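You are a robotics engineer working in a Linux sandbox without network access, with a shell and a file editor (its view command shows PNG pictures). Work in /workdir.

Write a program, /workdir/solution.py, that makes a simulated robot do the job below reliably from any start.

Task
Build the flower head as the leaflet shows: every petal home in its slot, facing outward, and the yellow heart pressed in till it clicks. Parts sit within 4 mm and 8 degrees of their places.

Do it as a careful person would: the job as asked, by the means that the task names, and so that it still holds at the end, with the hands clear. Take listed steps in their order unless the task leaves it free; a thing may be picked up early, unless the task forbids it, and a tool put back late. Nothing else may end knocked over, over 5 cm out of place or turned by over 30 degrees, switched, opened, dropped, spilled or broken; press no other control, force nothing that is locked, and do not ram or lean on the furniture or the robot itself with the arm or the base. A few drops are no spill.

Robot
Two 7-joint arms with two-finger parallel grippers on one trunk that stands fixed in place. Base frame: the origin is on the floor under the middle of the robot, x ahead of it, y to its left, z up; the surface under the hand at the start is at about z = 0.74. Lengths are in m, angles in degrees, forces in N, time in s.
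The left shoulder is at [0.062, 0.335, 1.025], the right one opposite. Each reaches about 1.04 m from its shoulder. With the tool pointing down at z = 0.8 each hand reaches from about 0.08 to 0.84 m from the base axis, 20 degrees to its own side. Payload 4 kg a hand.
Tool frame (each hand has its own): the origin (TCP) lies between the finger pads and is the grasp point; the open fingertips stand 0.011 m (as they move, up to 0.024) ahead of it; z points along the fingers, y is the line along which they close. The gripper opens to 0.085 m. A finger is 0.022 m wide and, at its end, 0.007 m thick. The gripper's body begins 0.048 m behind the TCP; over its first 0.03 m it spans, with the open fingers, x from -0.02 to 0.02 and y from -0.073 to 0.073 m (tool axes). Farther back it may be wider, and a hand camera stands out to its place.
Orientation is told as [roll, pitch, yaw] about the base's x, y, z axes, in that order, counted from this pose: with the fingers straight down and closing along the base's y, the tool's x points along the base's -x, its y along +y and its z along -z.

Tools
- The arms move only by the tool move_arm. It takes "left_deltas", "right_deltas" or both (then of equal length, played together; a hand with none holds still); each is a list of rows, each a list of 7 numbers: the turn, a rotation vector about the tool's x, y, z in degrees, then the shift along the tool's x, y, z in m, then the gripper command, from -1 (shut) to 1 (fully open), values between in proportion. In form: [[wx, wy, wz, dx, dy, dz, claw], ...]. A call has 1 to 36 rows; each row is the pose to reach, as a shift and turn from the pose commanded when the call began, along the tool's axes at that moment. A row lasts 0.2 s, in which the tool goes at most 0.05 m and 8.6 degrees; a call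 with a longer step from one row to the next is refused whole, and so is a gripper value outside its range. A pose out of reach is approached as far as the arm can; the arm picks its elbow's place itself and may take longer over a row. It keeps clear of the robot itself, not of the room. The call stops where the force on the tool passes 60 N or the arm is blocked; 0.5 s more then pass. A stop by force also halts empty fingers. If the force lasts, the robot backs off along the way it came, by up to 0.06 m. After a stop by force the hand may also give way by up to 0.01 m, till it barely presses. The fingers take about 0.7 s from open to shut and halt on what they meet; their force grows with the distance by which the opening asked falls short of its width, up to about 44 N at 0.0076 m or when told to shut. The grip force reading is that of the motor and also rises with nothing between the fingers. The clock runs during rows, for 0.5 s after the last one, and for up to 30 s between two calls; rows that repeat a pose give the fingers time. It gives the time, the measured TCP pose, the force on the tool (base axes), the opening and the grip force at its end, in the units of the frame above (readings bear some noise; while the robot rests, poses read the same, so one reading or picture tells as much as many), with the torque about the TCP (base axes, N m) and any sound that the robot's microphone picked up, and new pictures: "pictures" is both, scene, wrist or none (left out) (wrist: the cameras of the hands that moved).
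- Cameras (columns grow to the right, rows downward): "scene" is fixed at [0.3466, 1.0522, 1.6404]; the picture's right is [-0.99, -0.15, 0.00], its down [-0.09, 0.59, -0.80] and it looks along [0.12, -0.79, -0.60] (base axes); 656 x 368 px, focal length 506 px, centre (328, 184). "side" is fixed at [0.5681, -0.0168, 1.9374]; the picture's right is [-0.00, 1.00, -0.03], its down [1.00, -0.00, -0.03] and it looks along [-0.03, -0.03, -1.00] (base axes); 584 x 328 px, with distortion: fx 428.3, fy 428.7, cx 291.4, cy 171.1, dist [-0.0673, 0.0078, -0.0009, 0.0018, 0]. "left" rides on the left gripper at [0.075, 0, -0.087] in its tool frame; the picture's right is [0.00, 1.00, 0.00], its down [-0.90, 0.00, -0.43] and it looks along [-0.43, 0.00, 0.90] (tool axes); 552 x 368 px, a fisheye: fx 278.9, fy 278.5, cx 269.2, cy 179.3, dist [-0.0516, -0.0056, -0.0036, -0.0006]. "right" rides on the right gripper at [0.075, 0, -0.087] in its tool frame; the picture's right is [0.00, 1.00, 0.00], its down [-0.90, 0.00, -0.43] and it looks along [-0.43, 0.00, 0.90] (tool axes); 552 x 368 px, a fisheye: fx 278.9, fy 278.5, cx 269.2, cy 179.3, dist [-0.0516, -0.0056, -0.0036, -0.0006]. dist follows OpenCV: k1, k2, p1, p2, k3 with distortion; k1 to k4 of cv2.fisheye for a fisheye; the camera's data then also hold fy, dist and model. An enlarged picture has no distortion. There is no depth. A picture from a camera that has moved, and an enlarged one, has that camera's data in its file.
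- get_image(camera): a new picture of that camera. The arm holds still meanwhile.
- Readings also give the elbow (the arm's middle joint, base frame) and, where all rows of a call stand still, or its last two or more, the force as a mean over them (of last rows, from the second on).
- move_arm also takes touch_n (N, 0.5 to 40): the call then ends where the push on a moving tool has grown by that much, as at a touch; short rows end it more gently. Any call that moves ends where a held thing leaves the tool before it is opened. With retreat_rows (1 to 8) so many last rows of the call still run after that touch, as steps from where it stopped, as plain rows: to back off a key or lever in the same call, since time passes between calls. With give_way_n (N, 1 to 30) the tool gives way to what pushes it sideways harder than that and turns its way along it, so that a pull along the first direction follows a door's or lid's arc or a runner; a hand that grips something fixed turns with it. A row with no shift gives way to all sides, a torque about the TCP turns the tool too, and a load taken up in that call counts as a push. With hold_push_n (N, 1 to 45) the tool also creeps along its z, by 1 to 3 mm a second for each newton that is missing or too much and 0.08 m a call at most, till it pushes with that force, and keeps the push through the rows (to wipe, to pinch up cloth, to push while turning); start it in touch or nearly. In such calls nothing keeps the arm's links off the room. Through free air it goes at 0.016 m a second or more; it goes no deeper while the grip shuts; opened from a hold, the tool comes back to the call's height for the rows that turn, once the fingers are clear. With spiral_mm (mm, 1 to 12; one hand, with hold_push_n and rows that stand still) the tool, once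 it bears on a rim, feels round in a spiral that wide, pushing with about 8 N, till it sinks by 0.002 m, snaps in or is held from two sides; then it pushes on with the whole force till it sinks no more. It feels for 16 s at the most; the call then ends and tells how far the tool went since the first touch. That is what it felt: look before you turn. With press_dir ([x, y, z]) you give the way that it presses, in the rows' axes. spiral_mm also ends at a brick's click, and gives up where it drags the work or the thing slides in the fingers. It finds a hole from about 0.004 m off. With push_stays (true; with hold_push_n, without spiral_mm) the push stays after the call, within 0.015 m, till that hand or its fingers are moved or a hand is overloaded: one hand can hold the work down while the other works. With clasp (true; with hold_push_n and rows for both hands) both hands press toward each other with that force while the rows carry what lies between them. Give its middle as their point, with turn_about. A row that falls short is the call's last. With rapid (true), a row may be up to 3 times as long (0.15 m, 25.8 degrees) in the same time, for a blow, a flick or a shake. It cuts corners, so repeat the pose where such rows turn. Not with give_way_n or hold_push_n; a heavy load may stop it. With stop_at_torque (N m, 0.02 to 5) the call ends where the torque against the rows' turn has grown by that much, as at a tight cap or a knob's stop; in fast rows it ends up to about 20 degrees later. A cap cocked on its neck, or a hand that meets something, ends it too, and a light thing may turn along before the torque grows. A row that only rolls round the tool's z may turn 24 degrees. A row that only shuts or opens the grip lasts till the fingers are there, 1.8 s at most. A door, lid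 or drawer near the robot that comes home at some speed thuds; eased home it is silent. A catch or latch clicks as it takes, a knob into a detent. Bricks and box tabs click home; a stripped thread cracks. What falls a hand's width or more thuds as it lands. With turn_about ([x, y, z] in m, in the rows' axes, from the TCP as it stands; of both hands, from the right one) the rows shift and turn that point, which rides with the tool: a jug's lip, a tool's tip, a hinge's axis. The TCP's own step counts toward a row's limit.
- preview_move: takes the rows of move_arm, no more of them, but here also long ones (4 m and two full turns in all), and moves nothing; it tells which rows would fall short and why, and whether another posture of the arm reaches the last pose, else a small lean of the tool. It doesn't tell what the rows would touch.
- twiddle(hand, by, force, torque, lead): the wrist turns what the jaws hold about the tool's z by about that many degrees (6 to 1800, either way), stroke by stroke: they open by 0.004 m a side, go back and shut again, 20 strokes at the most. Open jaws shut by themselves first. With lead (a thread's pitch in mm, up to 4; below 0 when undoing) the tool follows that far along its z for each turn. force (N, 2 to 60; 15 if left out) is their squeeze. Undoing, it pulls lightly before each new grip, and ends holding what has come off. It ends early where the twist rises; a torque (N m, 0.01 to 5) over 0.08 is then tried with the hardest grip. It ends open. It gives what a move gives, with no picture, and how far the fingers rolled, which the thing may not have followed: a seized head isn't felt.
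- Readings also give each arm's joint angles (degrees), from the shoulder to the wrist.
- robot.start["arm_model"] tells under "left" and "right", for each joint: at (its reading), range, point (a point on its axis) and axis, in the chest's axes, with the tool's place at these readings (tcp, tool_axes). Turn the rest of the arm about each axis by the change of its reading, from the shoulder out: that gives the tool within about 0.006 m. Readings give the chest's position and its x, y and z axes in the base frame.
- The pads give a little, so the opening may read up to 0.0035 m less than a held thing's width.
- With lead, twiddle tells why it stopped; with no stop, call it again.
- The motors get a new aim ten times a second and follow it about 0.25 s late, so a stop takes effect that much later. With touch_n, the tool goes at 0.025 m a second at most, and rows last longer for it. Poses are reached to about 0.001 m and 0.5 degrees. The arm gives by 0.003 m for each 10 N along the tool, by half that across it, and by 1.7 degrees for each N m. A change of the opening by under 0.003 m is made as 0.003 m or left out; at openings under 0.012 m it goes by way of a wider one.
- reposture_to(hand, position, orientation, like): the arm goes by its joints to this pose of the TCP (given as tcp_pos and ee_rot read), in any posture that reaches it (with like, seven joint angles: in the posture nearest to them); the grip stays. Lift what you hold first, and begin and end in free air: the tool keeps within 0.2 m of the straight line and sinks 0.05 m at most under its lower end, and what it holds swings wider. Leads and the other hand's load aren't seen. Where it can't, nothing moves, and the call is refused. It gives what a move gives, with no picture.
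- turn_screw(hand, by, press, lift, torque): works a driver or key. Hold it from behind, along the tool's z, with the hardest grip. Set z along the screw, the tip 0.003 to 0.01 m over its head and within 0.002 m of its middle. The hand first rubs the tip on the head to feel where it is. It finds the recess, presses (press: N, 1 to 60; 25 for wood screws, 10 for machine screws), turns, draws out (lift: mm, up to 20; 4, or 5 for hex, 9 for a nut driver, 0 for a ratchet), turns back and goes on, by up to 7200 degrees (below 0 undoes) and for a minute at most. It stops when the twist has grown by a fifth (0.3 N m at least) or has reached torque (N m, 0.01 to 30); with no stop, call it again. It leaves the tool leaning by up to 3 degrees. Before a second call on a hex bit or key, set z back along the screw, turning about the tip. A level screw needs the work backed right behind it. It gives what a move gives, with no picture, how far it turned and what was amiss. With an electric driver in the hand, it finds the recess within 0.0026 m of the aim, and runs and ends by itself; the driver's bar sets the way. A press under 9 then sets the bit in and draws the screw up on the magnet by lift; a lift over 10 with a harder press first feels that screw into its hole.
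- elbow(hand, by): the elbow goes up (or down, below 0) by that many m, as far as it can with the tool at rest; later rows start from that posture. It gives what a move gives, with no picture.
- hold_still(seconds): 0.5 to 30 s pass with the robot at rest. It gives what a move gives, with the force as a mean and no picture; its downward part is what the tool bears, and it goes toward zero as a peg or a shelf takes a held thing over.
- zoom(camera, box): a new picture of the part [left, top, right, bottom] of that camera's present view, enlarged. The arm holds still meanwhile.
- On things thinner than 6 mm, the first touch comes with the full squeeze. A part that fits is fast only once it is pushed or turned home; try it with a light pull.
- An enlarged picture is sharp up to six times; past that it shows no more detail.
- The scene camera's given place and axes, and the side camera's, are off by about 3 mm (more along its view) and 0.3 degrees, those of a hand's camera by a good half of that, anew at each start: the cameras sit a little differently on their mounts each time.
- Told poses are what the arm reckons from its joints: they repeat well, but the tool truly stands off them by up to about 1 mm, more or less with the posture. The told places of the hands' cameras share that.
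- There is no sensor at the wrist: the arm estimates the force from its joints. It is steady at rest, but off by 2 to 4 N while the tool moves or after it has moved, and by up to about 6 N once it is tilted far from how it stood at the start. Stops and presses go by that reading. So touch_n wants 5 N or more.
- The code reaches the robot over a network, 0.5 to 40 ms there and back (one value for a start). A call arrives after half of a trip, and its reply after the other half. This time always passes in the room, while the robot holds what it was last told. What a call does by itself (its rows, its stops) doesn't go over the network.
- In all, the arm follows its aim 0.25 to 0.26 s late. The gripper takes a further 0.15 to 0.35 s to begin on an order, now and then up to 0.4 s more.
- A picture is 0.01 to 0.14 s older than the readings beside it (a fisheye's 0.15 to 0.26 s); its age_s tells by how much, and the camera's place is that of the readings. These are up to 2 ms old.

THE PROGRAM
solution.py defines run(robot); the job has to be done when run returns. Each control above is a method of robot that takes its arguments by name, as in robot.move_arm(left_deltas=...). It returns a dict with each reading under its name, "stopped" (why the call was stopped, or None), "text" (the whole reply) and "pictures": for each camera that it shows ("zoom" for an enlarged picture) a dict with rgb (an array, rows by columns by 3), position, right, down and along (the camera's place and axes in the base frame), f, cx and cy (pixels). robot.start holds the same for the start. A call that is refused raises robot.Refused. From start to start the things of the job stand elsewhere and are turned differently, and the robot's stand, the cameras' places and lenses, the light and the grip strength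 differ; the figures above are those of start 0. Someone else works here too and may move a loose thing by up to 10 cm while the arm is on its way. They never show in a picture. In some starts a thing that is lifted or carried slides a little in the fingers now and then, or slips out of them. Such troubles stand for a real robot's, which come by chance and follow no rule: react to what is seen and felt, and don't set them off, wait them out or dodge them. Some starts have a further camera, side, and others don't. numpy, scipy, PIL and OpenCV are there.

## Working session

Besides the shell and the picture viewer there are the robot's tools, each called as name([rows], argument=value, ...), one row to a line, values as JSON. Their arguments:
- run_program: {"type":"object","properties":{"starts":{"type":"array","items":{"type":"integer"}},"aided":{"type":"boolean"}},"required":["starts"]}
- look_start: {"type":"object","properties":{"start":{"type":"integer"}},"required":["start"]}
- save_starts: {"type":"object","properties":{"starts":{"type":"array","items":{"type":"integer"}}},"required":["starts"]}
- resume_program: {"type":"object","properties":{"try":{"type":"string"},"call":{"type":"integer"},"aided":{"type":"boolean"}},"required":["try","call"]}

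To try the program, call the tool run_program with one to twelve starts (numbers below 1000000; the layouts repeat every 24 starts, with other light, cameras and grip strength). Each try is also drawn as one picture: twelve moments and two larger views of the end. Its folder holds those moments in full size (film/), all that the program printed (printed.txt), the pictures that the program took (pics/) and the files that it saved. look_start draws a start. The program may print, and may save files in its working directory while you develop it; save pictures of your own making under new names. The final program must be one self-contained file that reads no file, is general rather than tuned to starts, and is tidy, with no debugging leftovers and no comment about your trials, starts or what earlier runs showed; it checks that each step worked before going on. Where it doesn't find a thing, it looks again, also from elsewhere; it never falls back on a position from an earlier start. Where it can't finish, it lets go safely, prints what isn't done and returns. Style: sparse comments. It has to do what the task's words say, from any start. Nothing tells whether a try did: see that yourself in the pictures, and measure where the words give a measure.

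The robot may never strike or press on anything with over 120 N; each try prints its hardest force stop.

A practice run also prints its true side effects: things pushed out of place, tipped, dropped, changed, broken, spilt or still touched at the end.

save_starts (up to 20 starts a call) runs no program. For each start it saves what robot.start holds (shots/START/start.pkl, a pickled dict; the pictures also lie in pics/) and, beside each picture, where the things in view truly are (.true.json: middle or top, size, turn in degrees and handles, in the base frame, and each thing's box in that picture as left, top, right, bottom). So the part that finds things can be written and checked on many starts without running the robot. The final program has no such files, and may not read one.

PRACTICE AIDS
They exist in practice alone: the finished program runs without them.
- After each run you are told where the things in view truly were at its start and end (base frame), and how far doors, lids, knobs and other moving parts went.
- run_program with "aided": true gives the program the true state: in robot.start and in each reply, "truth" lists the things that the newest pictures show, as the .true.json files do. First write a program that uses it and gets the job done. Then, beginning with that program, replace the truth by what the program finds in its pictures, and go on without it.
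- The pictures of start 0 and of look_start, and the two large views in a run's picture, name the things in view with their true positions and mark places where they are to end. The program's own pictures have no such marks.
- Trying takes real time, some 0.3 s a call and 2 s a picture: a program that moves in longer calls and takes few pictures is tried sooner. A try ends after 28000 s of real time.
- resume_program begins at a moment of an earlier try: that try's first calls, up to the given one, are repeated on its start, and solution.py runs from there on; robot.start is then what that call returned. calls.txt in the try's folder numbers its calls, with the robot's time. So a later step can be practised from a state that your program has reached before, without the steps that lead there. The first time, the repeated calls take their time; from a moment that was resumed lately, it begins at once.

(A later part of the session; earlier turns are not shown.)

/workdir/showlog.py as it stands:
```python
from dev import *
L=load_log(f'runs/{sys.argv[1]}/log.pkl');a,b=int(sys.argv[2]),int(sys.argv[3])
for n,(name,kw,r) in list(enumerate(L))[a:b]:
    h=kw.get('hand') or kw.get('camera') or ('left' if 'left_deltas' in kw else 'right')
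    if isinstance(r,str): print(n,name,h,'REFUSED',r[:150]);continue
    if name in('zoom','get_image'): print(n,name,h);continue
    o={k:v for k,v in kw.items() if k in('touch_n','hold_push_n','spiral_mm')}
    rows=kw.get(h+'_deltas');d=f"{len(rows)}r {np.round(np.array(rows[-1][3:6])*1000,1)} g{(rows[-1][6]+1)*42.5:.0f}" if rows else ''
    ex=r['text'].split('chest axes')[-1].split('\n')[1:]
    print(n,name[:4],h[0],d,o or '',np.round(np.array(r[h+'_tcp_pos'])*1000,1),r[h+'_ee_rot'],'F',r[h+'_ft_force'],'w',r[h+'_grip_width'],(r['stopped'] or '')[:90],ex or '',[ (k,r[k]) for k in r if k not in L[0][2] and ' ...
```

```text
truly, at the end (base frame, m): flower hub middle [0.482, 0.039, 0.792], turned -17.0 degrees; large flower petal middle [0.579, 0.031, 0.833], turned -4.0 degrees; large flower petal middle [0.453, -0.054, 0.833], turned -107.0 degrees; large flower petal middle [0.391, 0.004, 0.833], turned -159.0 degrees; large flower petal middle [0.548, 0.11, 0.833], turned 47.0 degrees; large flower petal middle [0.468, 0.135, 0.833], turned 98.0 degrees; large flower petal middle [0.398, 0.087, 0.833], turned 150.0 degrees; large flower petal middle [0.536, -0.042, 0.833], turned -56.0 degrees; medium flower petal middle [0.552, 0.017, 0.849], turned -17.0 degrees; medium flower petal middle [0.498, -0.033, 0.849], turned -77.0 degrees; medium flower petal middle [0.428, -0.011, 0.849], turned -137.0 degrees; medium flower petal middle [0.412, 0.06, 0.849], turned 163.0 degrees; medium flower petal middle [0.465, 0.11, 0.849], turned 103.0 degrees; medium flower petal middle [0.536, 0.089, 0.849], turned 43.0 degrees; small flower petal middle [0.436, 0.038, 0.861], turned -179.0 degrees; small flower petal middle [0.467, 0.082, 0.861], turned 109.0 degrees
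0.1  0.1  1.6  0.8 -0.1 -0.1]
[219] in [ 0.4 -0.6 -0.1]
[223] PICK left large petal True block -10 0 12 [7.5 0.  0. ] 1.9 True
[240] hover True 0.97 89.0 [-0.2 -0.   1.  -0.1  0.9  0.1]
[245] in [ 0.   0.2 -0.3]
[249] PICK left large petal True block -10 0 12 [7.5 0.  1.5] 1.9 True
[264] hover True 0.99 79.0 [-0.5 -0.1  2.1  0.2  0.1 -0.5]
[269] in [ 0.7 -0.2  0. ]
[282] PICK right medium petal True block -10 0 12 [7.5 0.  1.5] 2.1 True
[301] hover True 0.9 103.0 [-0.1 -0.1  0.1 -0.1  0.4  0.2]
[306] in [-0.2 -0.3 -0.6]
[310] PICK right medium petal True block -10 0 12 [7.5 0.  1.5] 2.1 True
[325] hover True 0.91 58.0 [ 0.1  0.1  0.4  0.5 -3.9 -0.1]
[330] in [-0.2  0.1 -0.6]
[334] PICK right medium petal True block -10 0 12 [7.5 0.  1.5] 2.1 True
[351] hover True 0.95 82.0 [ 0.2  0.   0.9  0.1  1.1 -0. ]
[356] in [ 0.  -0.4  0.2]
[360] PICK right medium petal True block -10 0 12 [7.5 0.  1.5] 2.1 True
[375] hover True 0.95 101.0 [-0.3  0.   0.7 -0.1  1.4 -0.2]
[380] in [ 0.2  0.  -0.3]
[384] PICK right medium petal True block -10 0 12 [7.5 0.  1.5] 2.1 True
[401] hover True 0.88 137.0 [ 0.4  0.1  0.1 -0.8 -0.2 -0. ]
[406] in [ 0.5  0.2 -0.5]
[410] PICK right medium petal True block 0 0 2 [7.5 0.  0. ] 2.8 True
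[427] hover True 0.96 107.0 [ 0.4 -0.   1.3  0.5 -0.2 -0.1]
[432] in [ 0.1 -0.5 -0.5]
[447] PICK right small petal False block 10 0 58 [6.  0.  1.5] 2.5 True
[465] hover True 0.77 122.0 [ 4.7 -0.2 -0.  -0.3  0.4 -0.2]
[470] in [ 0.1  0.4 -0.5]
[474] PICK right small petal True block 0 0 3 [7.5 0.  3. ] 0.7 True
[489] hover True 0.96 49.0 [ 0.4  0.  -0.  -0.2 -0.3 -0.2]
[494] in [-0.1 -0.  -0.3]
[498] PICK left small petal False block 10 8 55 [7.5 0.  3. ] 4.8 True
[520] hover True 0.92 106.0 [ 0.5  0.  -0.6  0.4  0.  -0.5]
[525] in [ 0.2 -0.1  0.1]
[529] PICK right small petal False block 45 0 10 [-9.   0.   7.5] 4.6 False
[557] laid
[557] PICK right small petal False block 0 0 62 [7.5 0.  3. ] 2.9 True
[577] hover True 0.82 76.0 [ 1.1  0.  -5.7 -0.1  2.7  0.2]
[582] in [ 0.   0.7 -0.3]
[586] PICK right small petal False blade 15 0 47 [0. 0. 3.] 14.6 False
[615] laid
[615] PICK right small petal False block 0 0 62 [7.5 0.  3. ] 3.2 True
[631] hover True 0.89 73.0 [ 3.8 -0.  -0.9  0.3  0.4  0.4]
[636] in [ 0.5 -0.1 -0.5]
[651] PICK right heart False head 20 0 61 [ 1.5  0.  -1.5] 1.9 True
[670] hover True 0.91 167.0 [ 0.2  0.4  1.6 -0.4 -0.   7.5]
[675] press 17 True
[675] in [ 0.2  0.8 -0. ]
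[690] The flower head is built.
cpu 148 calls 692 refused 0

start 54: the program ran to its end; ended at 1365 s after 702 calls; force stops 0; side effects: none; picture: runs/034_start54/film.png
truly, at the start (base frame, m): flower hub middle [0.483, 0.104, 0.792], turned -134.0 degrees; large flower petal middle [0.397, 0.481, 0.774], turned -90.0 degrees; large flower petal middle [0.51, 0.481, 0.774], turned -90.0 degrees; large flower petal middle [0.623, 0.481, 0.774], turned -90.0 degrees; large flower petal middle [0.397, 0.387, 0.774], turned -90.0 degrees; large flower petal middle [0.51, 0.387, 0.774], turned -90.0 degrees; large flower petal middle [0.623, 0.387, 0.774], turned -90.0 degrees; large flower petal middle [0.786, 0.372, 0.744], turned -3.0 degrees; medium flower petal middle [0.535, -0.111, 0.783], turned -90.0 degrees; medium flower petal middle [0.535, -0.2, 0.783], turned -90.0 degrees; medium flower petal middle [0.535, -0.289, 0.783], turned -90.0 degrees; medium flower petal middle [0.753, -0.255, 0.742], turned -98.0 degrees; medium flower petal middle [0.635, -0.2, 0.783], turned -90.0 degrees; medium flower petal middle [0.635, -0.289, 0.783], turned -90.0 degrees; small flower petal middle [0.448, -0.113, 0.79], turned -90.0 degrees; small flower petal middle [0.33, -0.319, 0.747], turned -101.0 degrees
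truly, at the end (base frame, m): flower hub middle [0.478, 0.101, 0.792], turned -133.0 degrees; large flower petal middle [0.407, 0.167, 0.833], turned 137.0 degrees; large flower petal middle [0.382, 0.087, 0.833], turned -172.0 degrees; large flower petal middle [0.571, 0.073, 0.833], turned -17.0 degrees; large flower petal middle [0.558, 0.156, 0.833], turned 34.0 degrees; large flower petal middle [0.513, 0.011, 0.833], turned -69.0 degrees; large flower petal middle [0.429, 0.017, 0.833], turned -120.0 degrees; large flower petal middle [0.486, 0.198, 0.833], turned 86.0 degrees; medium flower petal middle [0.499, 0.031, 0.849], turned -73.0 degrees; medium flower petal middle [0.428, 0.047, 0.849], turned -133.0 degrees; medium flower petal middle [0.406, 0.117, 0.849], turned 167.0 degrees; medium flower petal middle [0.528, 0.155, 0.849], turned 47.0 degrees; medium flower petal middle [0.55, 0.085, 0.849], turned -13.0 degrees; medium flower petal middle [0.456, 0.171, 0.849], turned 107.0 degrees; small flower petal middle [0.487, 0.056, 0.861], turned -79.0 degrees; small flower petal middle [0.524, 0.096, 0.861], turned -7.0 degrees
[240] hover True 0.96 90.0 [-0.2 -0.   2.  -0.2  0.7 -0. ]
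[245] in [ 0.1 -0.5  0.1]
[249] PICK left large petal True block 0 0 2 [ 7.5  0.  -1.5] 2.3 True
[266] hover True 0.86 104.0 [ 0.9 -0.1  1.7 -0.3 -0.2  0.1]
[271] in [ 0.6 -0.4 -0.1]
[284] PICK right medium petal True block -10 0 12 [9. 0. 0.] 2.2 True
[303] hover True 0.97 65.0 [-1.1  0.   1.4 -0.3  0.5  0.3]
[308] in [-0.  1. -0.]
[312] PICK right medium petal True block -10 0 12 [7.5 0.  1.5] 2.2 True
[329] hover True 0.93 83.0 [-0.2  0.1  0.5 -0.4  0.5 -0.1]
[334] in [-0.1  0.4  0.1]
[338] PICK right medium petal True block -10 0 12 [7.5 0.  1.5] 2.1 True
[355] hover True 0.91 107.0 [-0.2  0.1  1.  -0.6  0.8  0.2]
[360] in [-0.2  0.5 -0. ]
[364] PICK right medium petal True block -10 0 12 [7.5 0.  1.5] 2.4 True
[379] hover True 0.86 76.0 [-0.1 -0.1  1.8  0.7  0.8 -0.4]
[384] in [0.5 0.5 0.3]
[388] PICK right medium petal True block -10 0 12 [7.5 0.  1.5] 2.4 True
[405] hover True 0.94 132.0 [-0.2  0.1  0.4 -0.7  0.3 -0.1]
[410] in [ 0.4  0.8 -0.6]
[414] PICK right medium petal False block 30 0 17 [7.5 0.  7.5] 7.6 False
[449] laid
[449] PICK left medium petal False block 0 0 47 [7.5 0.  0. ] 3.1 True
[466] hover True 0.92 97.0 [-0.2 -0.   0.   0.8  0.1  0.3]
[471] in [ 0.7 -0.6 -0.3]
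[484] PICK right small petal False block 10 0 57 [6.  0.  1.5] 2.8 True
[506] hover True 0.83 93.0 [0.6 0.  1.3 0.8 0.4 1.4]
[511] in [0.2 0.4 0.2]
[515] PICK right small petal False block 10 0 57 [6.  0.  1.5] 2.9 True
[532] hover True 0.95 98.0 [ 1.   0.1 -0.8  0.5  0.2  0.9]
[537] in [ 0.5  1.5 -0.1]
[541] PICK right small petal True block 0 0 4 [7.5 0.  3. ] 1.5 True
[556] hover True 0.88 32.0 [ 0.7  0.  -0.5  0.1 -1.  -0.1]
[561] in [-0.3  0.3 -0.8]
[565] PICK right small petal True block 0 0 3 [7.5 0.  3. ] 1.5 True
[582] hover True 0.8 98.0 [ 0.2  0.2  0.4  0.5 -0.1  0.9]
[587] in [0.3 1.  0.4]
[594] PICK left small petal False block 15 28 45 [-6.   0.  -1.5] 15.7 False
[629] laid
[629] PICK left small petal False block 0 0 62 [7.5 0.  3. ] 2.9 True
[646] hover True 0.94 35.0 [ 0.5 -0.  -0.8 -0.  -1.   0.1]
[651] in [ 0.5 -0.3 -0.9]
[664]    home? True (2, 2) 3 0.93 [-0.9 -0.1  1.8 -0.2 -0.4  0.5]
[664] PICK left heart False head 20 0 60 [ 0.  0. -3.] 1.9 True
[679] hover True 0.96 164.0 [-0.3 -0.1 -0.4 -0.9 -0.4 -7.8]
[684] press 17 False
[685] press 25 True
[685] in [-0.  -0.2 -0.3]
[698]    home? True (3, 0) 3 0.57 [ 0.3  0.   2.  -0.1  0.2 -4.2]
[698] The flower head is built.
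cpu 85 calls 702 refused 2

start 55: the program ran to its end; ended at 1585 s after 735 calls; force stops 0; side effects: none; picture: runs/034_start55/film.png
truly, at the start (base frame, m): flower hub middle [0.584, 0.031, 0.792], turned 29.0 degrees; large flower petal middle [0.419, 0.408, 0.75], turned -97.0 degrees; large flower petal middle [0.56, 0.381, 0.774], turned -90.0 degrees; large flower petal middle [0.673, 0.381, 0.774], turned -90.0 degrees; large flower petal middle [0.447, 0.287, 0.774], turned -90.0 degrees; large flower petal middle [0.56, 0.287, 0.774], turned -90.0 degrees; large flower petal middle [0.673, 0.287, 0.774], turned -90.0 degrees; large flower petal middle [0.673, 0.193, 0.774], turned -90.0 degrees; medium flower petal middle [0.585, -0.21, 0.783], turned -90.0 degrees; medium flower petal middle [0.585, -0.299, 0.783], turned -90.0 degrees; medium flower petal middle [0.585, -0.388, 0.783], turned -90.0 degrees; medium flower petal middle [0.685, -0.21, 0.783], turned -90.0 degrees; medium flower petal middle [0.685, -0.299, 0.783], turned -90.0 degrees; medium flower petal middle [0.685, -0.388, 0.783], turned -90.0 degrees; small flower petal middle [0.397, -0.185, 0.749], turned -80.0 degrees; small flower petal middle [0.532, -0.171, 0.759], turned -4.0 degrees
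truly, at the end (base frame, m): flower hub middle [0.585, 0.031, 0.792], turned 31.0 degrees; large flower petal middle [0.635, -0.052, 0.833], turned -59.0 degrees; large flower petal middle [0.503, 0.085, 0.833], turned 147.0 degrees; large flower petal middle [0.55, -0.059, 0.833], turned -111.0 degrees; large flower petal middle [0.655, 0.098, 0.833], turned 44.0 degrees; large flower petal middle [0.576, 0.128, 0.833], turned 95.0 degrees; large flower petal middle [0.492, 0.001, 0.833], turned -162.0 degrees; large flower petal middle [0.681, 0.018, 0.833], turned -8.0 degrees; medium flower petal middle [0.586, -0.042, 0.849], turned -89.0 degrees; medium flower petal middle [0.521, -0.006, 0.849], turned -149.0 degrees; medium flower petal middle [0.52, 0.067, 0.849], turned 151.0 degrees; medium flower petal middle [0.649, -0.004, 0.849], turned -29.0 degrees; medium flower petal middle [0.584, 0.105, 0.849], turned 91.0 degrees; medium flower petal middle [0.648, 0.069, 0.849], turned 31.0 degrees; small flower petal middle [0.554, -0.003, 0.861], turned -131.0 degrees; small flower petal middle [0.608, -0.008, 0.861], turned -59.0 degrees
over True 0.96 110.0 [-0.9  0.   1.   0.2  0.7  0.5]
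[268] in [ 0.7 -0.2  0.1]
[283]    home? True (0, 0) 3 0.87 [ 1.8  0.3 -1.3  0.1  0.8  0.2]
[283] PICK right medium petal True block -10 0 12 [7.5 0.  1.5] 2.1 True
[302] hover True 0.81 75.0 [-0.   0.2  0.2 -1.1  1.   0.3]
[307] in [0.  0.2 0.1]
[311] PICK right medium petal True block -10 0 12 [7.5 0.  1.5] 2.1 True
[326] hover True 0.96 134.0 [-0.4 -0.  -6.2 -0.1  5.8  0.4]
[331] in [0.  0.3 0.4]
[335] PICK right medium petal True block -10 0 12 [7.5 0.  1.5] 2.1 True
[352] hover True 0.9 113.0 [-0.7  0.1 -3.7  0.7  3.9  0.2]
[357] in [0.6 0.1 0.3]
[361] PICK right medium petal True block 0 0 1 [7.5 0.  0. ] 2.4 True
[376] hover True 0.85 87.0 [ 0.6  0.  -2.6  0.3  2.1  0.2]
[381] in [-0.1 -0.4 -0. ]
[385] PICK right medium petal True block 0 0 2 [7.5 0.  0. ] 2.5 True
[402] hover True 0.89 130.0 [ 0.2 -0.2  1.1  0.1  0.1  0.6]
[407] in [ 0.6 -0.4 -0.1]
[411] PICK right medium petal True block 0 0 2 [7.5 0.  0. ] 4.6 True
[426] hover True 0.83 89.0 [ 0.4 -0.1 -1.8  0.5  2.  -0. ]
[431] in [ 0.8 -0.1  0.2]
[446] PICK right small petal False block 10 0 57 [6.  0.  1.5] 2.4 True
[464] hover True 0.88 110.0 [-0.1 -0.6  1.5  0.2 -0.1  0.9]
[469] in [ 0.5 -0.7 -0.2]
[473] PICK right small petal False block 0 0 62 [7.5 0.  3. ] 2.0 True
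[492] hover True 0.93 27.0 [-1.5  0.1  1.3 -0.2  0.7  0.1]
[497] in [-0.7  1.7  0.3]
[501] PICK right small petal False block 75 0 1 [0.  0.  1.5] 4.4 False
[532] laid
[532] PICK left small petal False block 0 0 62 [7.5 0.  3. ] 2.8 True
[553] hover True 0.9 67.0 [-0.2  0.1  0.2  0.2  0.6  0.1]
[558] in [ 0.3 -0.1  0.1]
[562] PICK right small petal False block 75 0 28 [-4.5  0.   1.5] 5.8 False
[594] laid
[594] PICK right small petal False block 0 4 62 [7.5 0.  3. ] 3.6 True
[614] hover True 0.97 76.0 [ 1.9 -0.  -0.3  0.3 -0.  -0.3]
[619] in [-0.4  0.3  0.3]
[623] PICK left small petal False block 15 28 49 [ 6.   0.  -1.5] 14.4 False
[655] laid
[655] PICK left small petal False block 0 0 62 [7.5 0.  3. ] 2.8 True
[673] hover True 0.93 55.0 [-0.6  0.  -1.  -0.3  0.  -0.1]
[678] in [ 0.7 -0.4 -0.3]
[693]    home? True (2, 0) 3 0.99 [-1.4 -0.3  1.6  0.2 -0.6  0.5]
[693]    home? True (2, 1) 3 0.94 [-1.   1.2  1.6  0.1 -0.6 -0.1]
[693] PICK left heart False head 20 8 56 [ 0.   0.  -1.5] 3.0 True
[712] hover True 0.97 157.0 [-0.3  4.7  0.4  5.7  0.2  2.9]
[717] press 17 False
[718] press 25 True
[718] in [-0.2 -0.2  0.4]
[733] The flower head is built.
cpu 119 calls 735 refused 0

start 57: the program ran to its end; ended at 1373 s after 716 calls; force stops 0; side effects: none; picture: runs/034_start57/film.png
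truly, at the start (base frame, m): flower hub middle [0.455, 0.149, 0.792], turned -99.0 degrees; large flower petal middle [0.347, 0.481, 0.774], turned -90.0 degrees; large flower petal middle [0.46, 0.481, 0.774], turned -90.0 degrees; large flower petal middle [0.573, 0.481, 0.774], turned -90.0 degrees; large flower petal middle [0.347, 0.387, 0.774], turned -90.0 degrees; large flower petal middle [0.46, 0.387, 0.774], turned -90.0 degrees; large flower petal middle [0.769, 0.386, 0.744], turned -60.0 degrees; large flower petal middle [0.573, 0.293, 0.774], turned -90.0 degrees; medium flower petal middle [0.485, -0.111, 0.783], turned -90.0 degrees; medium flower petal middle [0.485, -0.2, 0.783], turned -90.0 degrees; medium flower petal middle [0.485, -0.289, 0.783], turned -90.0 degrees; medium flower petal middle [0.585, -0.111, 0.783], turned -90.0 degrees; medium flower petal middle [0.585, -0.2, 0.783], turned -90.0 degrees; medium flower petal middle [0.655, -0.293, 0.742], turned 87.0 degrees; small flower petal middle [0.281, 0.171, 0.747], turned 123.0 degrees; small flower petal middle [0.319, -0.358, 0.747], turned -99.0 degrees
truly, at the end (base frame, m): flower hub middle [0.455, 0.151, 0.792], turned -99.0 degrees; large flower petal middle [0.548, 0.178, 0.833], turned 17.0 degrees; large flower petal middle [0.359, 0.166, 0.833], turned 171.0 degrees; large flower petal middle [0.407, 0.235, 0.833], turned 120.0 degrees; large flower petal middle [0.491, 0.241, 0.833], turned 68.0 degrees; large flower petal middle [0.462, 0.054, 0.833], turned -86.0 degrees; large flower petal middle [0.383, 0.085, 0.833], turned -138.0 degrees; large flower petal middle [0.535, 0.095, 0.833], turned -35.0 degrees; medium flower petal middle [0.444, 0.078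, 0.849], turned -99.0 degrees; medium flower petal middle [0.512, 0.104, 0.849], turned -39.0 degrees; medium flower petal middle [0.386, 0.124, 0.849], turned -159.0 degrees; medium flower petal middle [0.398, 0.197, 0.849], turned 141.0 degrees; medium flower petal middle [0.524, 0.177, 0.849], turned 21.0 degrees; medium flower petal middle [0.466, 0.223, 0.849], turned 81.0 degrees; small flower petal middle [0.496, 0.172, 0.861], turned 27.0 degrees; small flower petal middle [0.488, 0.118, 0.861], turned -45.0 degrees
2] PICK left large petal True block -10 0 12 [7.5 0.  1.5] 1.7 True
[267] hover True 0.97 90.0 [0.1 0.  1.7 0.4 0.3 0.2]
[272] in [-0.1  0.6  0. ]
[276] PICK left large petal True block -10 0 12 [7.5 0.  1.5] 1.8 True
[291] hover True 0.97 89.0 [-0.8  0.   1.3 -0.5  0.7  0.1]
[296] in [ 0.1  0.1 -0.2]
[300] PICK left large petal True block -10 0 13 [7.5 0.  1.5] 1.7 True
[315] hover True 1.0 87.0 [-0.2  0.   1.2  0.2  0.5  0.2]
[320] in [-0.  -0.1  0.3]
[334] PICK right medium petal True block -10 0 12 [7.5 0.  1.5] 2.1 True
[353] hover True 0.92 72.0 [-0.3  0.1  1.5 -0.7  0.8 -0. ]
[358] in [-0.1  0.7 -0.3]
[362] PICK right medium petal True block -10 0 12 [7.5 0.  1.5] 2.1 True
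[379] hover True 0.92 72.0 [-0.  -0.   1.5 -0.   0.4 -0.2]
[384] in [-0.4  0.3 -0.2]
[388] PICK right medium petal True block -10 0 12 [7.5 0.  1.5] 2.2 True
[405] hover True 0.95 77.0 [-0.2  0.1  1.9 -0.5  1.2 -0. ]
[410] in [0.2 0.6 0.3]
[414] PICK right medium petal True block -10 0 12 [7.5 0.  1.5] 2.4 True
[431] hover True 0.91 140.0 [ 0.  -0.   1.4 -0.7  0.7  0.1]
[436] in [0.2 0.6 0. ]
[440] PICK right medium petal True block 0 0 2 [7.5 0.  0. ] 2.6 True
[457] hover True 0.94 139.0 [-0.5 -0.1  0.7  0.1 -0.2  0.8]
[462] in [ 1.  -0.4 -0.7]
[466] PICK right medium petal False block 10 4 37 [ 6.   0.  -1.5] 6.1 True
[483] hover True 0.95 131.0 [-0.4  0.   0.3  1.5 -0.9 -0.3]
[488] in [ 0.9 -0.7 -0.3]
[503] PICK right small petal False block 10 0 58 [6.  0.  1.5] 2.8 True
[522] hover True 0.9 62.0 [ 0.3  0.   0.7  0.   0.3 -0.3]
[527] in [ 0.2 -0.1 -0.6]
[531] PICK left small petal False block 0 0 62 [7.5 0.  3. ] 2.1 True
[556] hover True 0.94 35.0 [-0.4 -0.  -1.  -0.  -0.1 -0. ]
[561] in [ 0.5  0.1 -0.3]
[565] PICK left small petal False block 0 0 62 [7.5 0.  3. ] 3.0 True
[584] hover True 0.99 74.0 [-0.  -0.  -0.1 -0.2  0.1 -0.4]
[589] in [ 0.   0.3 -0.3]
[593] PICK right small petal False block 10 8 59 [7.5 0.  3. ] 5.0 True
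[614] hover True 0.94 95.0 [ 0.  -0.   0.8  1.  -0.7  0.6]
[619] in [ 0.5  0.2 -0.1]
[623] PICK left small petal False block 20 8 43 [6. 0. 0.] 6.1 True
[645] hover True 0.86 118.0 [-0.2 -0.1 -0.1  0.4 -2.   1.4]
[650] in [-0.6  0.6 -0.8]
[663] PICK right heart False head 20 0 61 [ 0.   0.  -1.5] 1.7 True
[682] hover True 0.96 176.0 [-0.2  0.7  0.9 -0.2  0.2  7.5]
[686] NOT IN [ 0.1  0.  11.2]
[693] hover True 0.95 165.0 [ 0.3  0.  -0.1 -0.  -0.   0.9]
[698] press 17 True
[698] in [0.  1.3 0. ]
[713] The flower head is built.
cpu 91 calls 716 refused 1

start 58: the program ran to its end; ended at 1779 s after 847 calls; force stops 0; side effects: head small on the floor; picture: runs/034_start58/film.png
truly, at the start (base frame, m): flower hub middle [0.63, 0.05, 0.792], turned -90.0 degrees; large flower petal middle [0.497, 0.431, 0.774], turned -90.0 degrees; large flower petal middle [0.61, 0.431, 0.774], turned -90.0 degrees; large flower petal middle [0.723, 0.431, 0.774], turned -90.0 degrees; large flower petal middle [0.497, 0.337, 0.774], turned -90.0 degrees; large flower petal middle [0.61, 0.337, 0.774], turned -90.0 degrees; large flower petal middle [0.723, 0.337, 0.774], turned -90.0 degrees; large flower petal middle [0.723, 0.243, 0.774], turned -90.0 degrees; medium flower petal middle [0.635, -0.16, 0.783], turned -90.0 degrees; medium flower petal middle [0.635, -0.249, 0.783], turned -90.0 degrees; medium flower petal middle [0.635, -0.338, 0.783], turned -90.0 degrees; medium flower petal middle [0.735, -0.16, 0.783], turned -90.0 degrees; medium flower petal middle [0.735, -0.249, 0.783], turned -90.0 degrees; medium flower petal middle [0.735, -0.338, 0.783], turned -90.0 degrees; small flower petal middle [0.631, 0.206, 0.751], turned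 45.0 degrees; small flower petal middle [0.409, -0.248, 0.764], turned -99.0 degrees
truly, at the end (base frame, m): flower hub middle [0.629, 0.047, 0.792], turned -91.0 degrees; large flower petal middle [0.567, -0.029, 0.833], turned -129.0 degrees; large flower petal middle [0.531, 0.047, 0.833], turned 179.0 degrees; large flower petal middle [0.649, -0.048, 0.833], turned -78.0 degrees; large flower petal middle [0.651, 0.141, 0.833], turned 77.0 degrees; large flower petal middle [0.569, 0.123, 0.833], turned 128.0 degrees; large flower petal middle [0.716, 0.088, 0.833], turned 25.0 degrees; large flower petal middle [0.716, 0.004, 0.833], turned -26.0 degrees; medium flower petal middle [0.628, -0.027, 0.849], turned -91.0 degrees; medium flower petal middle [0.565, 0.01, 0.849], turned -151.0 degrees; medium flower petal middle [0.565, 0.084, 0.849], turned 149.0 degrees; medium flower petal middle [0.629, 0.12, 0.849], turned 89.0 degrees; medium flower petal middle [0.692, 0.009, 0.849], turned -31.0 degrees; medium flower petal middle [0.692, 0.083, 0.849], turned 29.0 degrees; small flower petal middle [0.666, 0.073, 0.861], turned 35.0 degrees; small flower petal middle [0.614, 0.003, 0.861], turned -109.0 degrees
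2.1 True
[358] hover True 0.88 149.0 [ 0.1 -0.   0.3 -0.3  0.7  0.7]
[363] in [0.3 0.4 0.2]
[367] PICK right medium petal True block -10 0 13 [7.5 0.  1.5] 2.1 True
[384] hover True 0.92 127.0 [ 0.7  0.2  0.7  0.   0.3 -0.1]
[389] in [ 0.6  0.2 -0.4]
[393] PICK right medium petal True block 10 4 9 [ 6.   0.  -1.5] 6.3 True
[416] hover True 0.92 133.0 [-0.7 -0.1 -0.7 -2.1 -0.7  0.4]
[421] in [ 0.5 -0.1 -1. ]
[425] PICK right medium petal True block 10 0 8 [ 6.   0.  -1.5] 5.6 True
[442] hover True 0.88 83.0 [-0.1 -0.2 -0.1 -0.3  0.2 -0.2]
[447] in [ 0.4  0.2 -0.1]
[451] PICK right medium petal True block 10 0 8 [ 6.   0.  -1.5] 5.6 True
[466] hover True 0.19 108.0 [-1.  -0.  -2.1  0.5  3.2  0.5]
[471] in [ 0.7 -0.1 -0.1]
[486] PICK right small petal False block 0 0 62 [7.5 0.  3. ] 2.3 True
[504] hover True 0.92 115.0 [ 0.6  0.1  0.8 -0.5  0.4  0.4]
[509] in [0.3 0.4 0.1]
[513] PICK right small petal False block 10 0 52 [6.  0.  1.5] 2.7 True
[529] hover True 0.97 39.0 [ 0.4 -0.   0.7 -0.1 -0.3 -0.1]
[534] in [0.3 0.5 0. ]
[538] PICK left small petal False block 0 0 62 [7.5 0.  3. ] 2.8 True
[558] hover True 0.97 33.0 [ 0.2 -0.1 -0.1  0.   0.   0. ]
[563] in [-0.2  0.3 -0.3]
[567] PICK right small petal False block 90 0 6 [0.  0.  1.5] 4.3 False
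[578] Setback: a part slipped out of the fingers.
[619] unexplained [] missing [2]
[619] found {3: 1, 2: 1} [(3, [427.0, 184.0, 764.0], [7.0, 0.0, 78.0]), (2, [416.0, -210.0, 744.0], [77.0, -1.0, -91.0])]
[619] PICK right small petal False blade 0 0 49 [0. 0. 3.] 14.9 False
[649] laid
[649] PICK right small petal False block 0 0 62 [7.5 0.  3. ] 3.4 True
[667] hover True 0.75 71.0 [ 1.7  0.3 -0.3 -0.1  0.   0. ]
[672] in [ 0.7  0.2 -0.2]
[679] Setback: no small petal to take.
[722] unexplained [] missing [2]
[722] found {3: 1} [(3, [426.0, 184.0, 764.0], [8.0, -0.0, 79.0])]
[722] Setback: no small petal to take.
[763] unexplained [] missing [2]
[763] found {3: 1} [(3, [427.0, 183.0, 764.0], [9.0, 0.0, 78.0])]
[763] Setback: no small petal to take.
[805] unexplained [] missing [2]
[805] found {3: 1} [(3, [427.0, 183.0, 764.0], [9.0, 0.0, 78.0])]
[805] Setback: no small petal to take.
[845] unexplained [] missing []
[845] found {3: 1, 2: 1} [(3, [426.0, 184.0, 764.0], [8.0, 0.0, 79.0]), (2, [915.0, -513.0, 810.0], [-146.0, -42.0, 154.0])]
[845] Not finished: no small petal that can be taken is in sight. Seats still empty: {'large petal': 0, 'medium petal': 0, 'small petal': 1, 'heart': 1}.
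cpu 335 calls 847 refused 7

start 59: the program ran to its end; ended at 1379 s after 681 calls; force stops 0; side effects: none; picture: runs/034_start59/film.png
truly, at the start (base frame, m): flower hub middle [0.418, 0.061, 0.792], turned -82.0 degrees; large flower petal middle [0.387, 0.448, 0.748], turned -19.0 degrees; large flower petal middle [0.51, 0.381, 0.774], turned -90.0 degrees; large flower petal middle [0.623, 0.381, 0.774], turned -90.0 degrees; large flower petal middle [0.397, 0.287, 0.774], turned -90.0 degrees; large flower petal middle [0.51, 0.287, 0.774], turned -90.0 degrees; large flower petal middle [0.623, 0.287, 0.774], turned -90.0 degrees; large flower petal middle [0.623, 0.193, 0.774], turned -90.0 degrees; medium flower petal middle [0.535, -0.21, 0.783], turned -90.0 degrees; medium flower petal middle [0.535, -0.299, 0.783], turned -90.0 degrees; medium flower petal middle [0.535, -0.388, 0.783], turned -90.0 degrees; medium flower petal middle [0.635, -0.21, 0.783], turned -90.0 degrees; medium flower petal middle [0.635, -0.299, 0.783], turned -90.0 degrees; medium flower petal middle [0.635, -0.388, 0.783], turned -90.0 degrees; small flower petal middle [0.371, -0.07, 0.751], turned 75.0 degrees; small flower petal middle [0.481, -0.242, 0.755], turned -48.0 degrees
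truly, at the end (base frame, m): flower hub middle [0.418, 0.058, 0.792], turned -82.0 degrees; large flower petal middle [0.425, 0.155, 0.833], turned 85.0 degrees; large flower petal middle [0.453, -0.033, 0.833], turned -69.0 degrees; large flower petal middle [0.51, 0.029, 0.833], turned -18.0 degrees; large flower petal middle [0.498, 0.112, 0.833], turned 34.0 degrees; large flower petal middle [0.369, -0.026, 0.833], turned -120.0 degrees; large flower petal middle [0.322, 0.044, 0.833], turned -172.0 degrees; large flower petal middle [0.347, 0.124, 0.833], turned 137.0 degrees; medium flower petal middle [0.486, 0.031, 0.849], turned -22.0 degrees; medium flower petal middle [0.475, 0.103, 0.849], turned 38.0 degrees; medium flower petal middle [0.428, -0.015, 0.849], turned -82.0 degrees; medium flower petal middle [0.36, 0.012, 0.849], turned -142.0 degrees; medium flower petal middle [0.349, 0.085, 0.849], turned 158.0 degrees; medium flower petal middle [0.407, 0.131, 0.849], turned 98.0 degrees; small flower petal middle [0.41, 0.012, 0.861], turned -100.0 degrees; small flower petal middle [0.45, 0.089, 0.862], turned 43.0 degrees
t large petal True block -10 0 12 [6.  0.  1.5] 2.4 True
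[242] hover True 0.93 100.0 [-0.4 -0.   1.6  1.1 -1.2  1.1]
[247] in [ 0.1 -0.1 -0.2]
[251] PICK left large petal True block -10 0 12 [7.5 0.  1.5] 1.7 True
[266] hover True 0.95 103.0 [ 1.1  0.   0.5 -0.2  0.   0.4]
[271] in [-0.1 -0.3 -0.4]
[275] PICK left large petal True block -10 0 12 [7.5 0.  1.5] 1.8 True
[290] hover True 0.96 105.0 [ 0.3  0.1  1.3 -0.3  0.2  0.4]
[295] in [ 1.3  0.2 -0.6]
[308] PICK right medium petal True block -10 0 12 [7.5 0.  1.5] 2.1 True
[327] hover True 0.97 99.0 [-0.4  0.   1.  -0.1  1.6  0. ]
[332] in [0.5 1.  0.1]
[336] PICK right medium petal True block -10 0 12 [7.5 0.  1.5] 2.1 True
[351] hover True 1.0 57.0 [ 0.1 -0.1  0.6 -0.1 -0.1 -0. ]
[356] in [ 0.5  0.3 -0.2]
[360] PICK right medium petal True block -10 0 12 [7.5 0.  1.5] 2.1 True
[377] hover True 0.95 82.0 [ 0.3  0.   1.2 -0.3  0.9  0.1]
[382] in [-0.2 -0.3 -0.2]
[386] PICK right medium petal True block -10 0 12 [7.5 0.  1.5] 2.1 True
[401] hover True 0.94 124.0 [-0.1  0.1 -0.2 -0.5  0.6 -0.1]
[406] in [-0.3  0.8 -0.6]
[410] PICK right medium petal True block -10 0 12 [7.5 0.  1.5] 2.1 True
[427] hover True 0.93 137.0 [-1.1 -0.  -3.7 -0.   3.5 -0.1]
[432] in [-0.1  0.6 -0.6]
[436] PICK right medium petal True block -10 0 12 [ 7.5  0.  -3. ] 4.6 True
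[453] hover True 0.95 118.0 [-0.  -0.1 -0.1 -1.  -0.4  0.6]
[458] in [-0.1  0.6 -0.4]
[471] PICK right small petal False block 10 0 57 [6.  0.  1.5] 2.4 True
[487] hover True 0.92 103.0 [ 0.5  0.   0.3 -0.6  0.3  0.4]
[492] in [0.6 0.6 0. ]
[496] PICK right small petal False block 10 0 52 [6.  0.  1.5] 2.7 True
[513] hover True 0.95 81.0 [ 0.5 -0.1  0.3 -0.2 -0.2 -0.1]
[518] in [0.1 0.6 0.1]
[522] PICK right small petal False block 0 0 62 [7.5 0.  3. ] 2.9 True
[540] hover True 0.93 29.0 [ 0.6  0.  -0.3  0.1  0.5  0. ]
[545] in [-0.5  0.9 -0.4]
[549] PICK right small petal False block 0 0 57 [9.  0.  1.5] 5.6 True
[566] hover True 0.81 103.0 [-0.1 -0.  -0.  -0.1  0.1  0.1]
[571] in [-0.2  0.4 -0.5]
[575] PICK right small petal False block 75 0 35 [6. 0. 0.] 6.3 False
[604] laid
[604] PICK right small petal False block 0 0 62 [7.5 0.  3. ] 3.1 True
[621] hover True 0.91 101.0 [ 1.9  0.1 -2.5  0.1  1.5  0.5]
[626] in [-0.1  0.8 -0.2]
[639] PICK left heart False head 20 0 59 [ 0.   0.  -1.5] 1.5 True
[659] hover True 0.99 158.0 [-0.4 -1.5  0.8 -2.  -0.4 -6.2]
[664] press 17 True
[664] in [ 0.7 -0.3  0.1]
[677] The flower head is built.
cpu 101 calls 681 refused 0
```

```bash
cd /workdir && python3 showlog.py 034_start58 563 582; cat pics.py; ls runs/034_start58/pics | sed -n 1,400p | tr '\n' ' ' | cut -c1-3000
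```

```text
563 move l 10r [-0.  -0.  19.2] g0 {'touch_n': 14} [643.3  60.4 866.3] [-0.1, -0.1, 36.3] F [0.6, 0.2, 2.4] w 0.0127 stopped in row 9 (left hand): the force on the tool changed by as much as was asked; the c ["stopped in row 9 (left hand): the force on the tool changed by as much as was asked; the commanded pose now lies on the row's line, as far along as the tool got"] [('stopped in row 9 (left hand)', "the force on the tool changed by as much as was asked; the commanded pose now lies on the row's line, as far along as the tool got")]
564 move l 1r [ 0. -0.  0.] g17  [643.   61.  866.6] [0.0, -0.1, 36.3] F [-1.2, 2.4, 1.1] w 0.0165   
565 move l 8r [ -0.1  -0.1 -90. ] g17  [643.8  60.4 956.9] [-0.2, -0.1, 36.3] F [-0.1, -1.0, 0.6] w 0.0167   
566 move l 1r [-0. -0.  0.] g85  [644.1  60.3 956.1] [0.0, 0.0, 36.3] F [0.6, 0.3, 1.8] w 0.0853   
567 zoom left
568 repo r   [ 416.1 -339.9  929.6] [1.0, -5.5, 179.9] F [0.3, 0.8, -1.4] w 0.0848   
569 move r 3r [ 4.5 -0.8 46.3] g85  [ 416.2 -340.1  883.7] [1.0, -5.5, 179.9] F [-1.2, -0.5, -0.1] w 0.0848   
570 move r 4r [ 5.2 -0.9 53.4] g85  [ 416.2 -341.   829.9] [1.0, -5.5, 179.9] F [-0.2, 1.1, -0.3] w 0.0848   
571 zoom right
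572 move r 1r [0. 0. 0.] g29  [ 416.4 -340.7  830. ] [1.0, -5.5, 179.8] F [-1.1, 0.7, -0.8] w 0.0284   
573 move r 2r [-1.1  1.  14.8] g29  [ 413.8 -341.9  815.3] [0.6, -5.3, 179.9] F [-0.4, -0.3, 2.1] w 0.0284   
574 move r 8r [ 0.  0. 40.] g29 {'touch_n': 9} [ 410.1 -342.1  775.4] [0.6, -5.3, 179.8] F [0.6, -0.7, 0.4] w 0.0284   
575 move r 1r [ 0.  0. -0.] g0  [ 410.2 -342.1  775.4] [0.6, -5.3, 179.9] F [0.6, -0.7, 0.5] w 0.0127   
576 move r 2r [-0.7  0.1 -8. ] g0  [ 410.  -342.2  783.4] [0.6, -5.3, 179.9] F [-0.7, -1.5, -1.2] w 0.0127   
577 move r 7r [  -8.8    0.7 -100. ] g0  [ 410.8 -342.4  884. ] [0.6, -5.3, 179.9] F [-1.2, -0.7, -1.2] w 0.0127   
578 move r 2r [ -4.1   0.3 -45.9] g0  [ 411.  -341.9  930.1] [0.5, -5.0, 179.8] F [-0.6, 0.7, -0.3] w 0.0 stopped in row 2 (right hand): the held thing left the tool; the commanded pose is now the ['stopped in row 2 (right hand): the held thing left the tool; the commanded pose is now the measured one'] [('stopped in row 2 (right hand)', 'the held thing left the tool; the commanded pose is now the measured one')]
579 repo r   [ 249.8 -560.2 1079.8] [-0.2, -0.1, 140.0] F [-1.6, 0.5, -0.7] w 0.0  ['heard: thud, thud'] [('heard', 'thud, thud')]
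580 move r 2r [0. 0. 0.] g0  [ 250.  -560.  1079.8] [-0.1, -0.1, 140.0] F [-1.6, 0.6, -0.7] w 0.0   
581 repo l   [ 527.4  137.  1060.2] [0.1, 34.9, -160.6] F [-2.6, -0.3, -0.5] w 0.0853   
"""pics.py run n,n,n [cols] [scale]"""
from dev import *
L=load_log(f'runs/{sys.argv[1]}/log.pkl');ims=[]
for n in map(int,sys.argv[2].split(',')):
    im=list(unpack(L[n][2])['pictures'].values())[0]['rgb'][...,::-1].copy();cv2.putText(im,str(n),(4,20),0,.7,(255,255,255),2);ims.append(im)
mont(ims,int(sys.argv[3]) if len(sys.argv)>3 else 3,'v/a.png',float(sys.argv[4]) if len(sys.argv)>4 else 1)
000_left.json 000_left.png 000_right.json 000_right.png 000_scene.json 000_scene.png 000_side.json 000_side.png 007_left.json 007_left.png 010_left.json 010_left.png 014_left.json 014_left.png 017_left.json 017_left.png 021_left.json 021_left.png 025_left.json 025_left.png 031_right.json 031_right.png 034_right.json 034_right.png 038_right.json 038_right.png 041_right.json 041_right.png 045_right.json 045_right.png 049_right.json 049_right.png 053_zoom.json 053_zoom.png 057_zoom.json 057_zoom.png 061_zoom.json 061_zoom.png 069_zoom.json 069_zoom.png 073_zoom.json 073_zoom.png 077_zoom.json 077_zoom.png 087_zoom.json 087_zoom.png 108_zoom.json 108_zoom.png 111_zoom.json 111_zoom.png 115_zoom.json 115_zoom.png 120_zoom.json 120_zoom.png 140_zoom.json 140_zoom.png 143_zoom.json 143_zoom.png 147_zoom.json 147_zoom.png 152_zoom.json 152_zoom.png 163_zoom.json 163_zoom.png 166_zoom.json 166_zoom.png 168_zoom.json 168_zoom.png 176_zoom.json 176_zoom.png 180_zoom.json 180_zoom.png 191_zoom.json 191_zoom.png 192_zoom.json 192_zoom.png 194_zoom.json 194_zoom.png 202_zoom.json 202_zoom.png 206_zoom.json 206_zoom.png 217_zoom.json 217_zoom.png 218_zoom.json 218_zoom.png 220_zoom.json 220_zoom.png 227_zoom.json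 227_zoom.png 232_zoom.json 232_zoom.png 242_zoom.json 242_zoom.png 245_zoom.json 245_zoom.png 247_zoom.json 247_zoom.png 255_zoom.json 255_zoom.png 259_zoom.json 259_zoom.png 272_zoom.json 272_zoom.png 273_zoom.json 273_zoom.png 275_zoom.json 275_zoom.png 282_zoom.json 282_zoom.png 287_zoom.json 287_zoom.png 297_zoom.json 297_zoom.png 302_zoom.json 302_zoom.png 304_zoom.json 304_zoom.png 311_zoom.json 311_zoom.png 315_zoom.json 315_zoom.png 330_zoom.json 330_zoom.png 331_zoom.json 331_zoom.png 333_zoom.json 333_zoom.png 340_zoom.json 340_zoom.png 348_zoom.json 348_zoom.png 352_zoom.json 352_zoom.png 355_zoom.json 355_zoom.png 359_zoom.json 359_zoom.png 372_zoom.json 372_zoom.png 375_zoom.json 375_zoom.png 377_zoom.json 377_zoom.png 384_zoom.json 384_zoom.png 389_zoom.json 389_zoom.png 399_zoom.json 399_zoom.png 400_zoom.json 400_zoom.png 402_zoom.json 402_zoom.png 409_zoom.json 409_zoom.png 414_zoom.json 414_zoom.png 424_zoom.json 424_zoom.png 427_zoom.json 427_zoom.png 429_zoom.json 429_zoom.png 437_zoom.json 437_zoom.png 441_zoom.json 441_zoom.png 457_zoom.json 457_zoom.png 461_zoom.json 461_zoom.png 463_zoom.json 463_zoom.png 470_zoom.json 470_zoom.png 474_zoom.json 474_zoom.png 484_zoom.json 484_zoom.png 488_zoom.json 488_zoom.png 490_zoom.json 490_zoom.png 497_zoom.json 497_zoom.png 501_zoom.json 501_zoom.png 511_zoom.json 511_zoom.png 512_zoom.json 512_zoom.png 514_zoom.json 514_zoom.png 522_zoom.json 522_zoom.png 527_zoom.json 527_zoom.png 530_zoom.json 530_zoom.png 534_zoom.json 534_zoom.png 539_zoom.json 539_zoom.png 549_zoom.json 549_zoom.png 552_zoom.json 552_zoom.png 554_zoom.json 554_zoom.png 562_zoom.json 562_zoom.png 566_zoom.json 566_zoom.png 577_zoom.json 577_zoom.png 578_zoom.json 578_zoom.png 580_zoom.json 580_zoom.png 587_zoom.json 
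```

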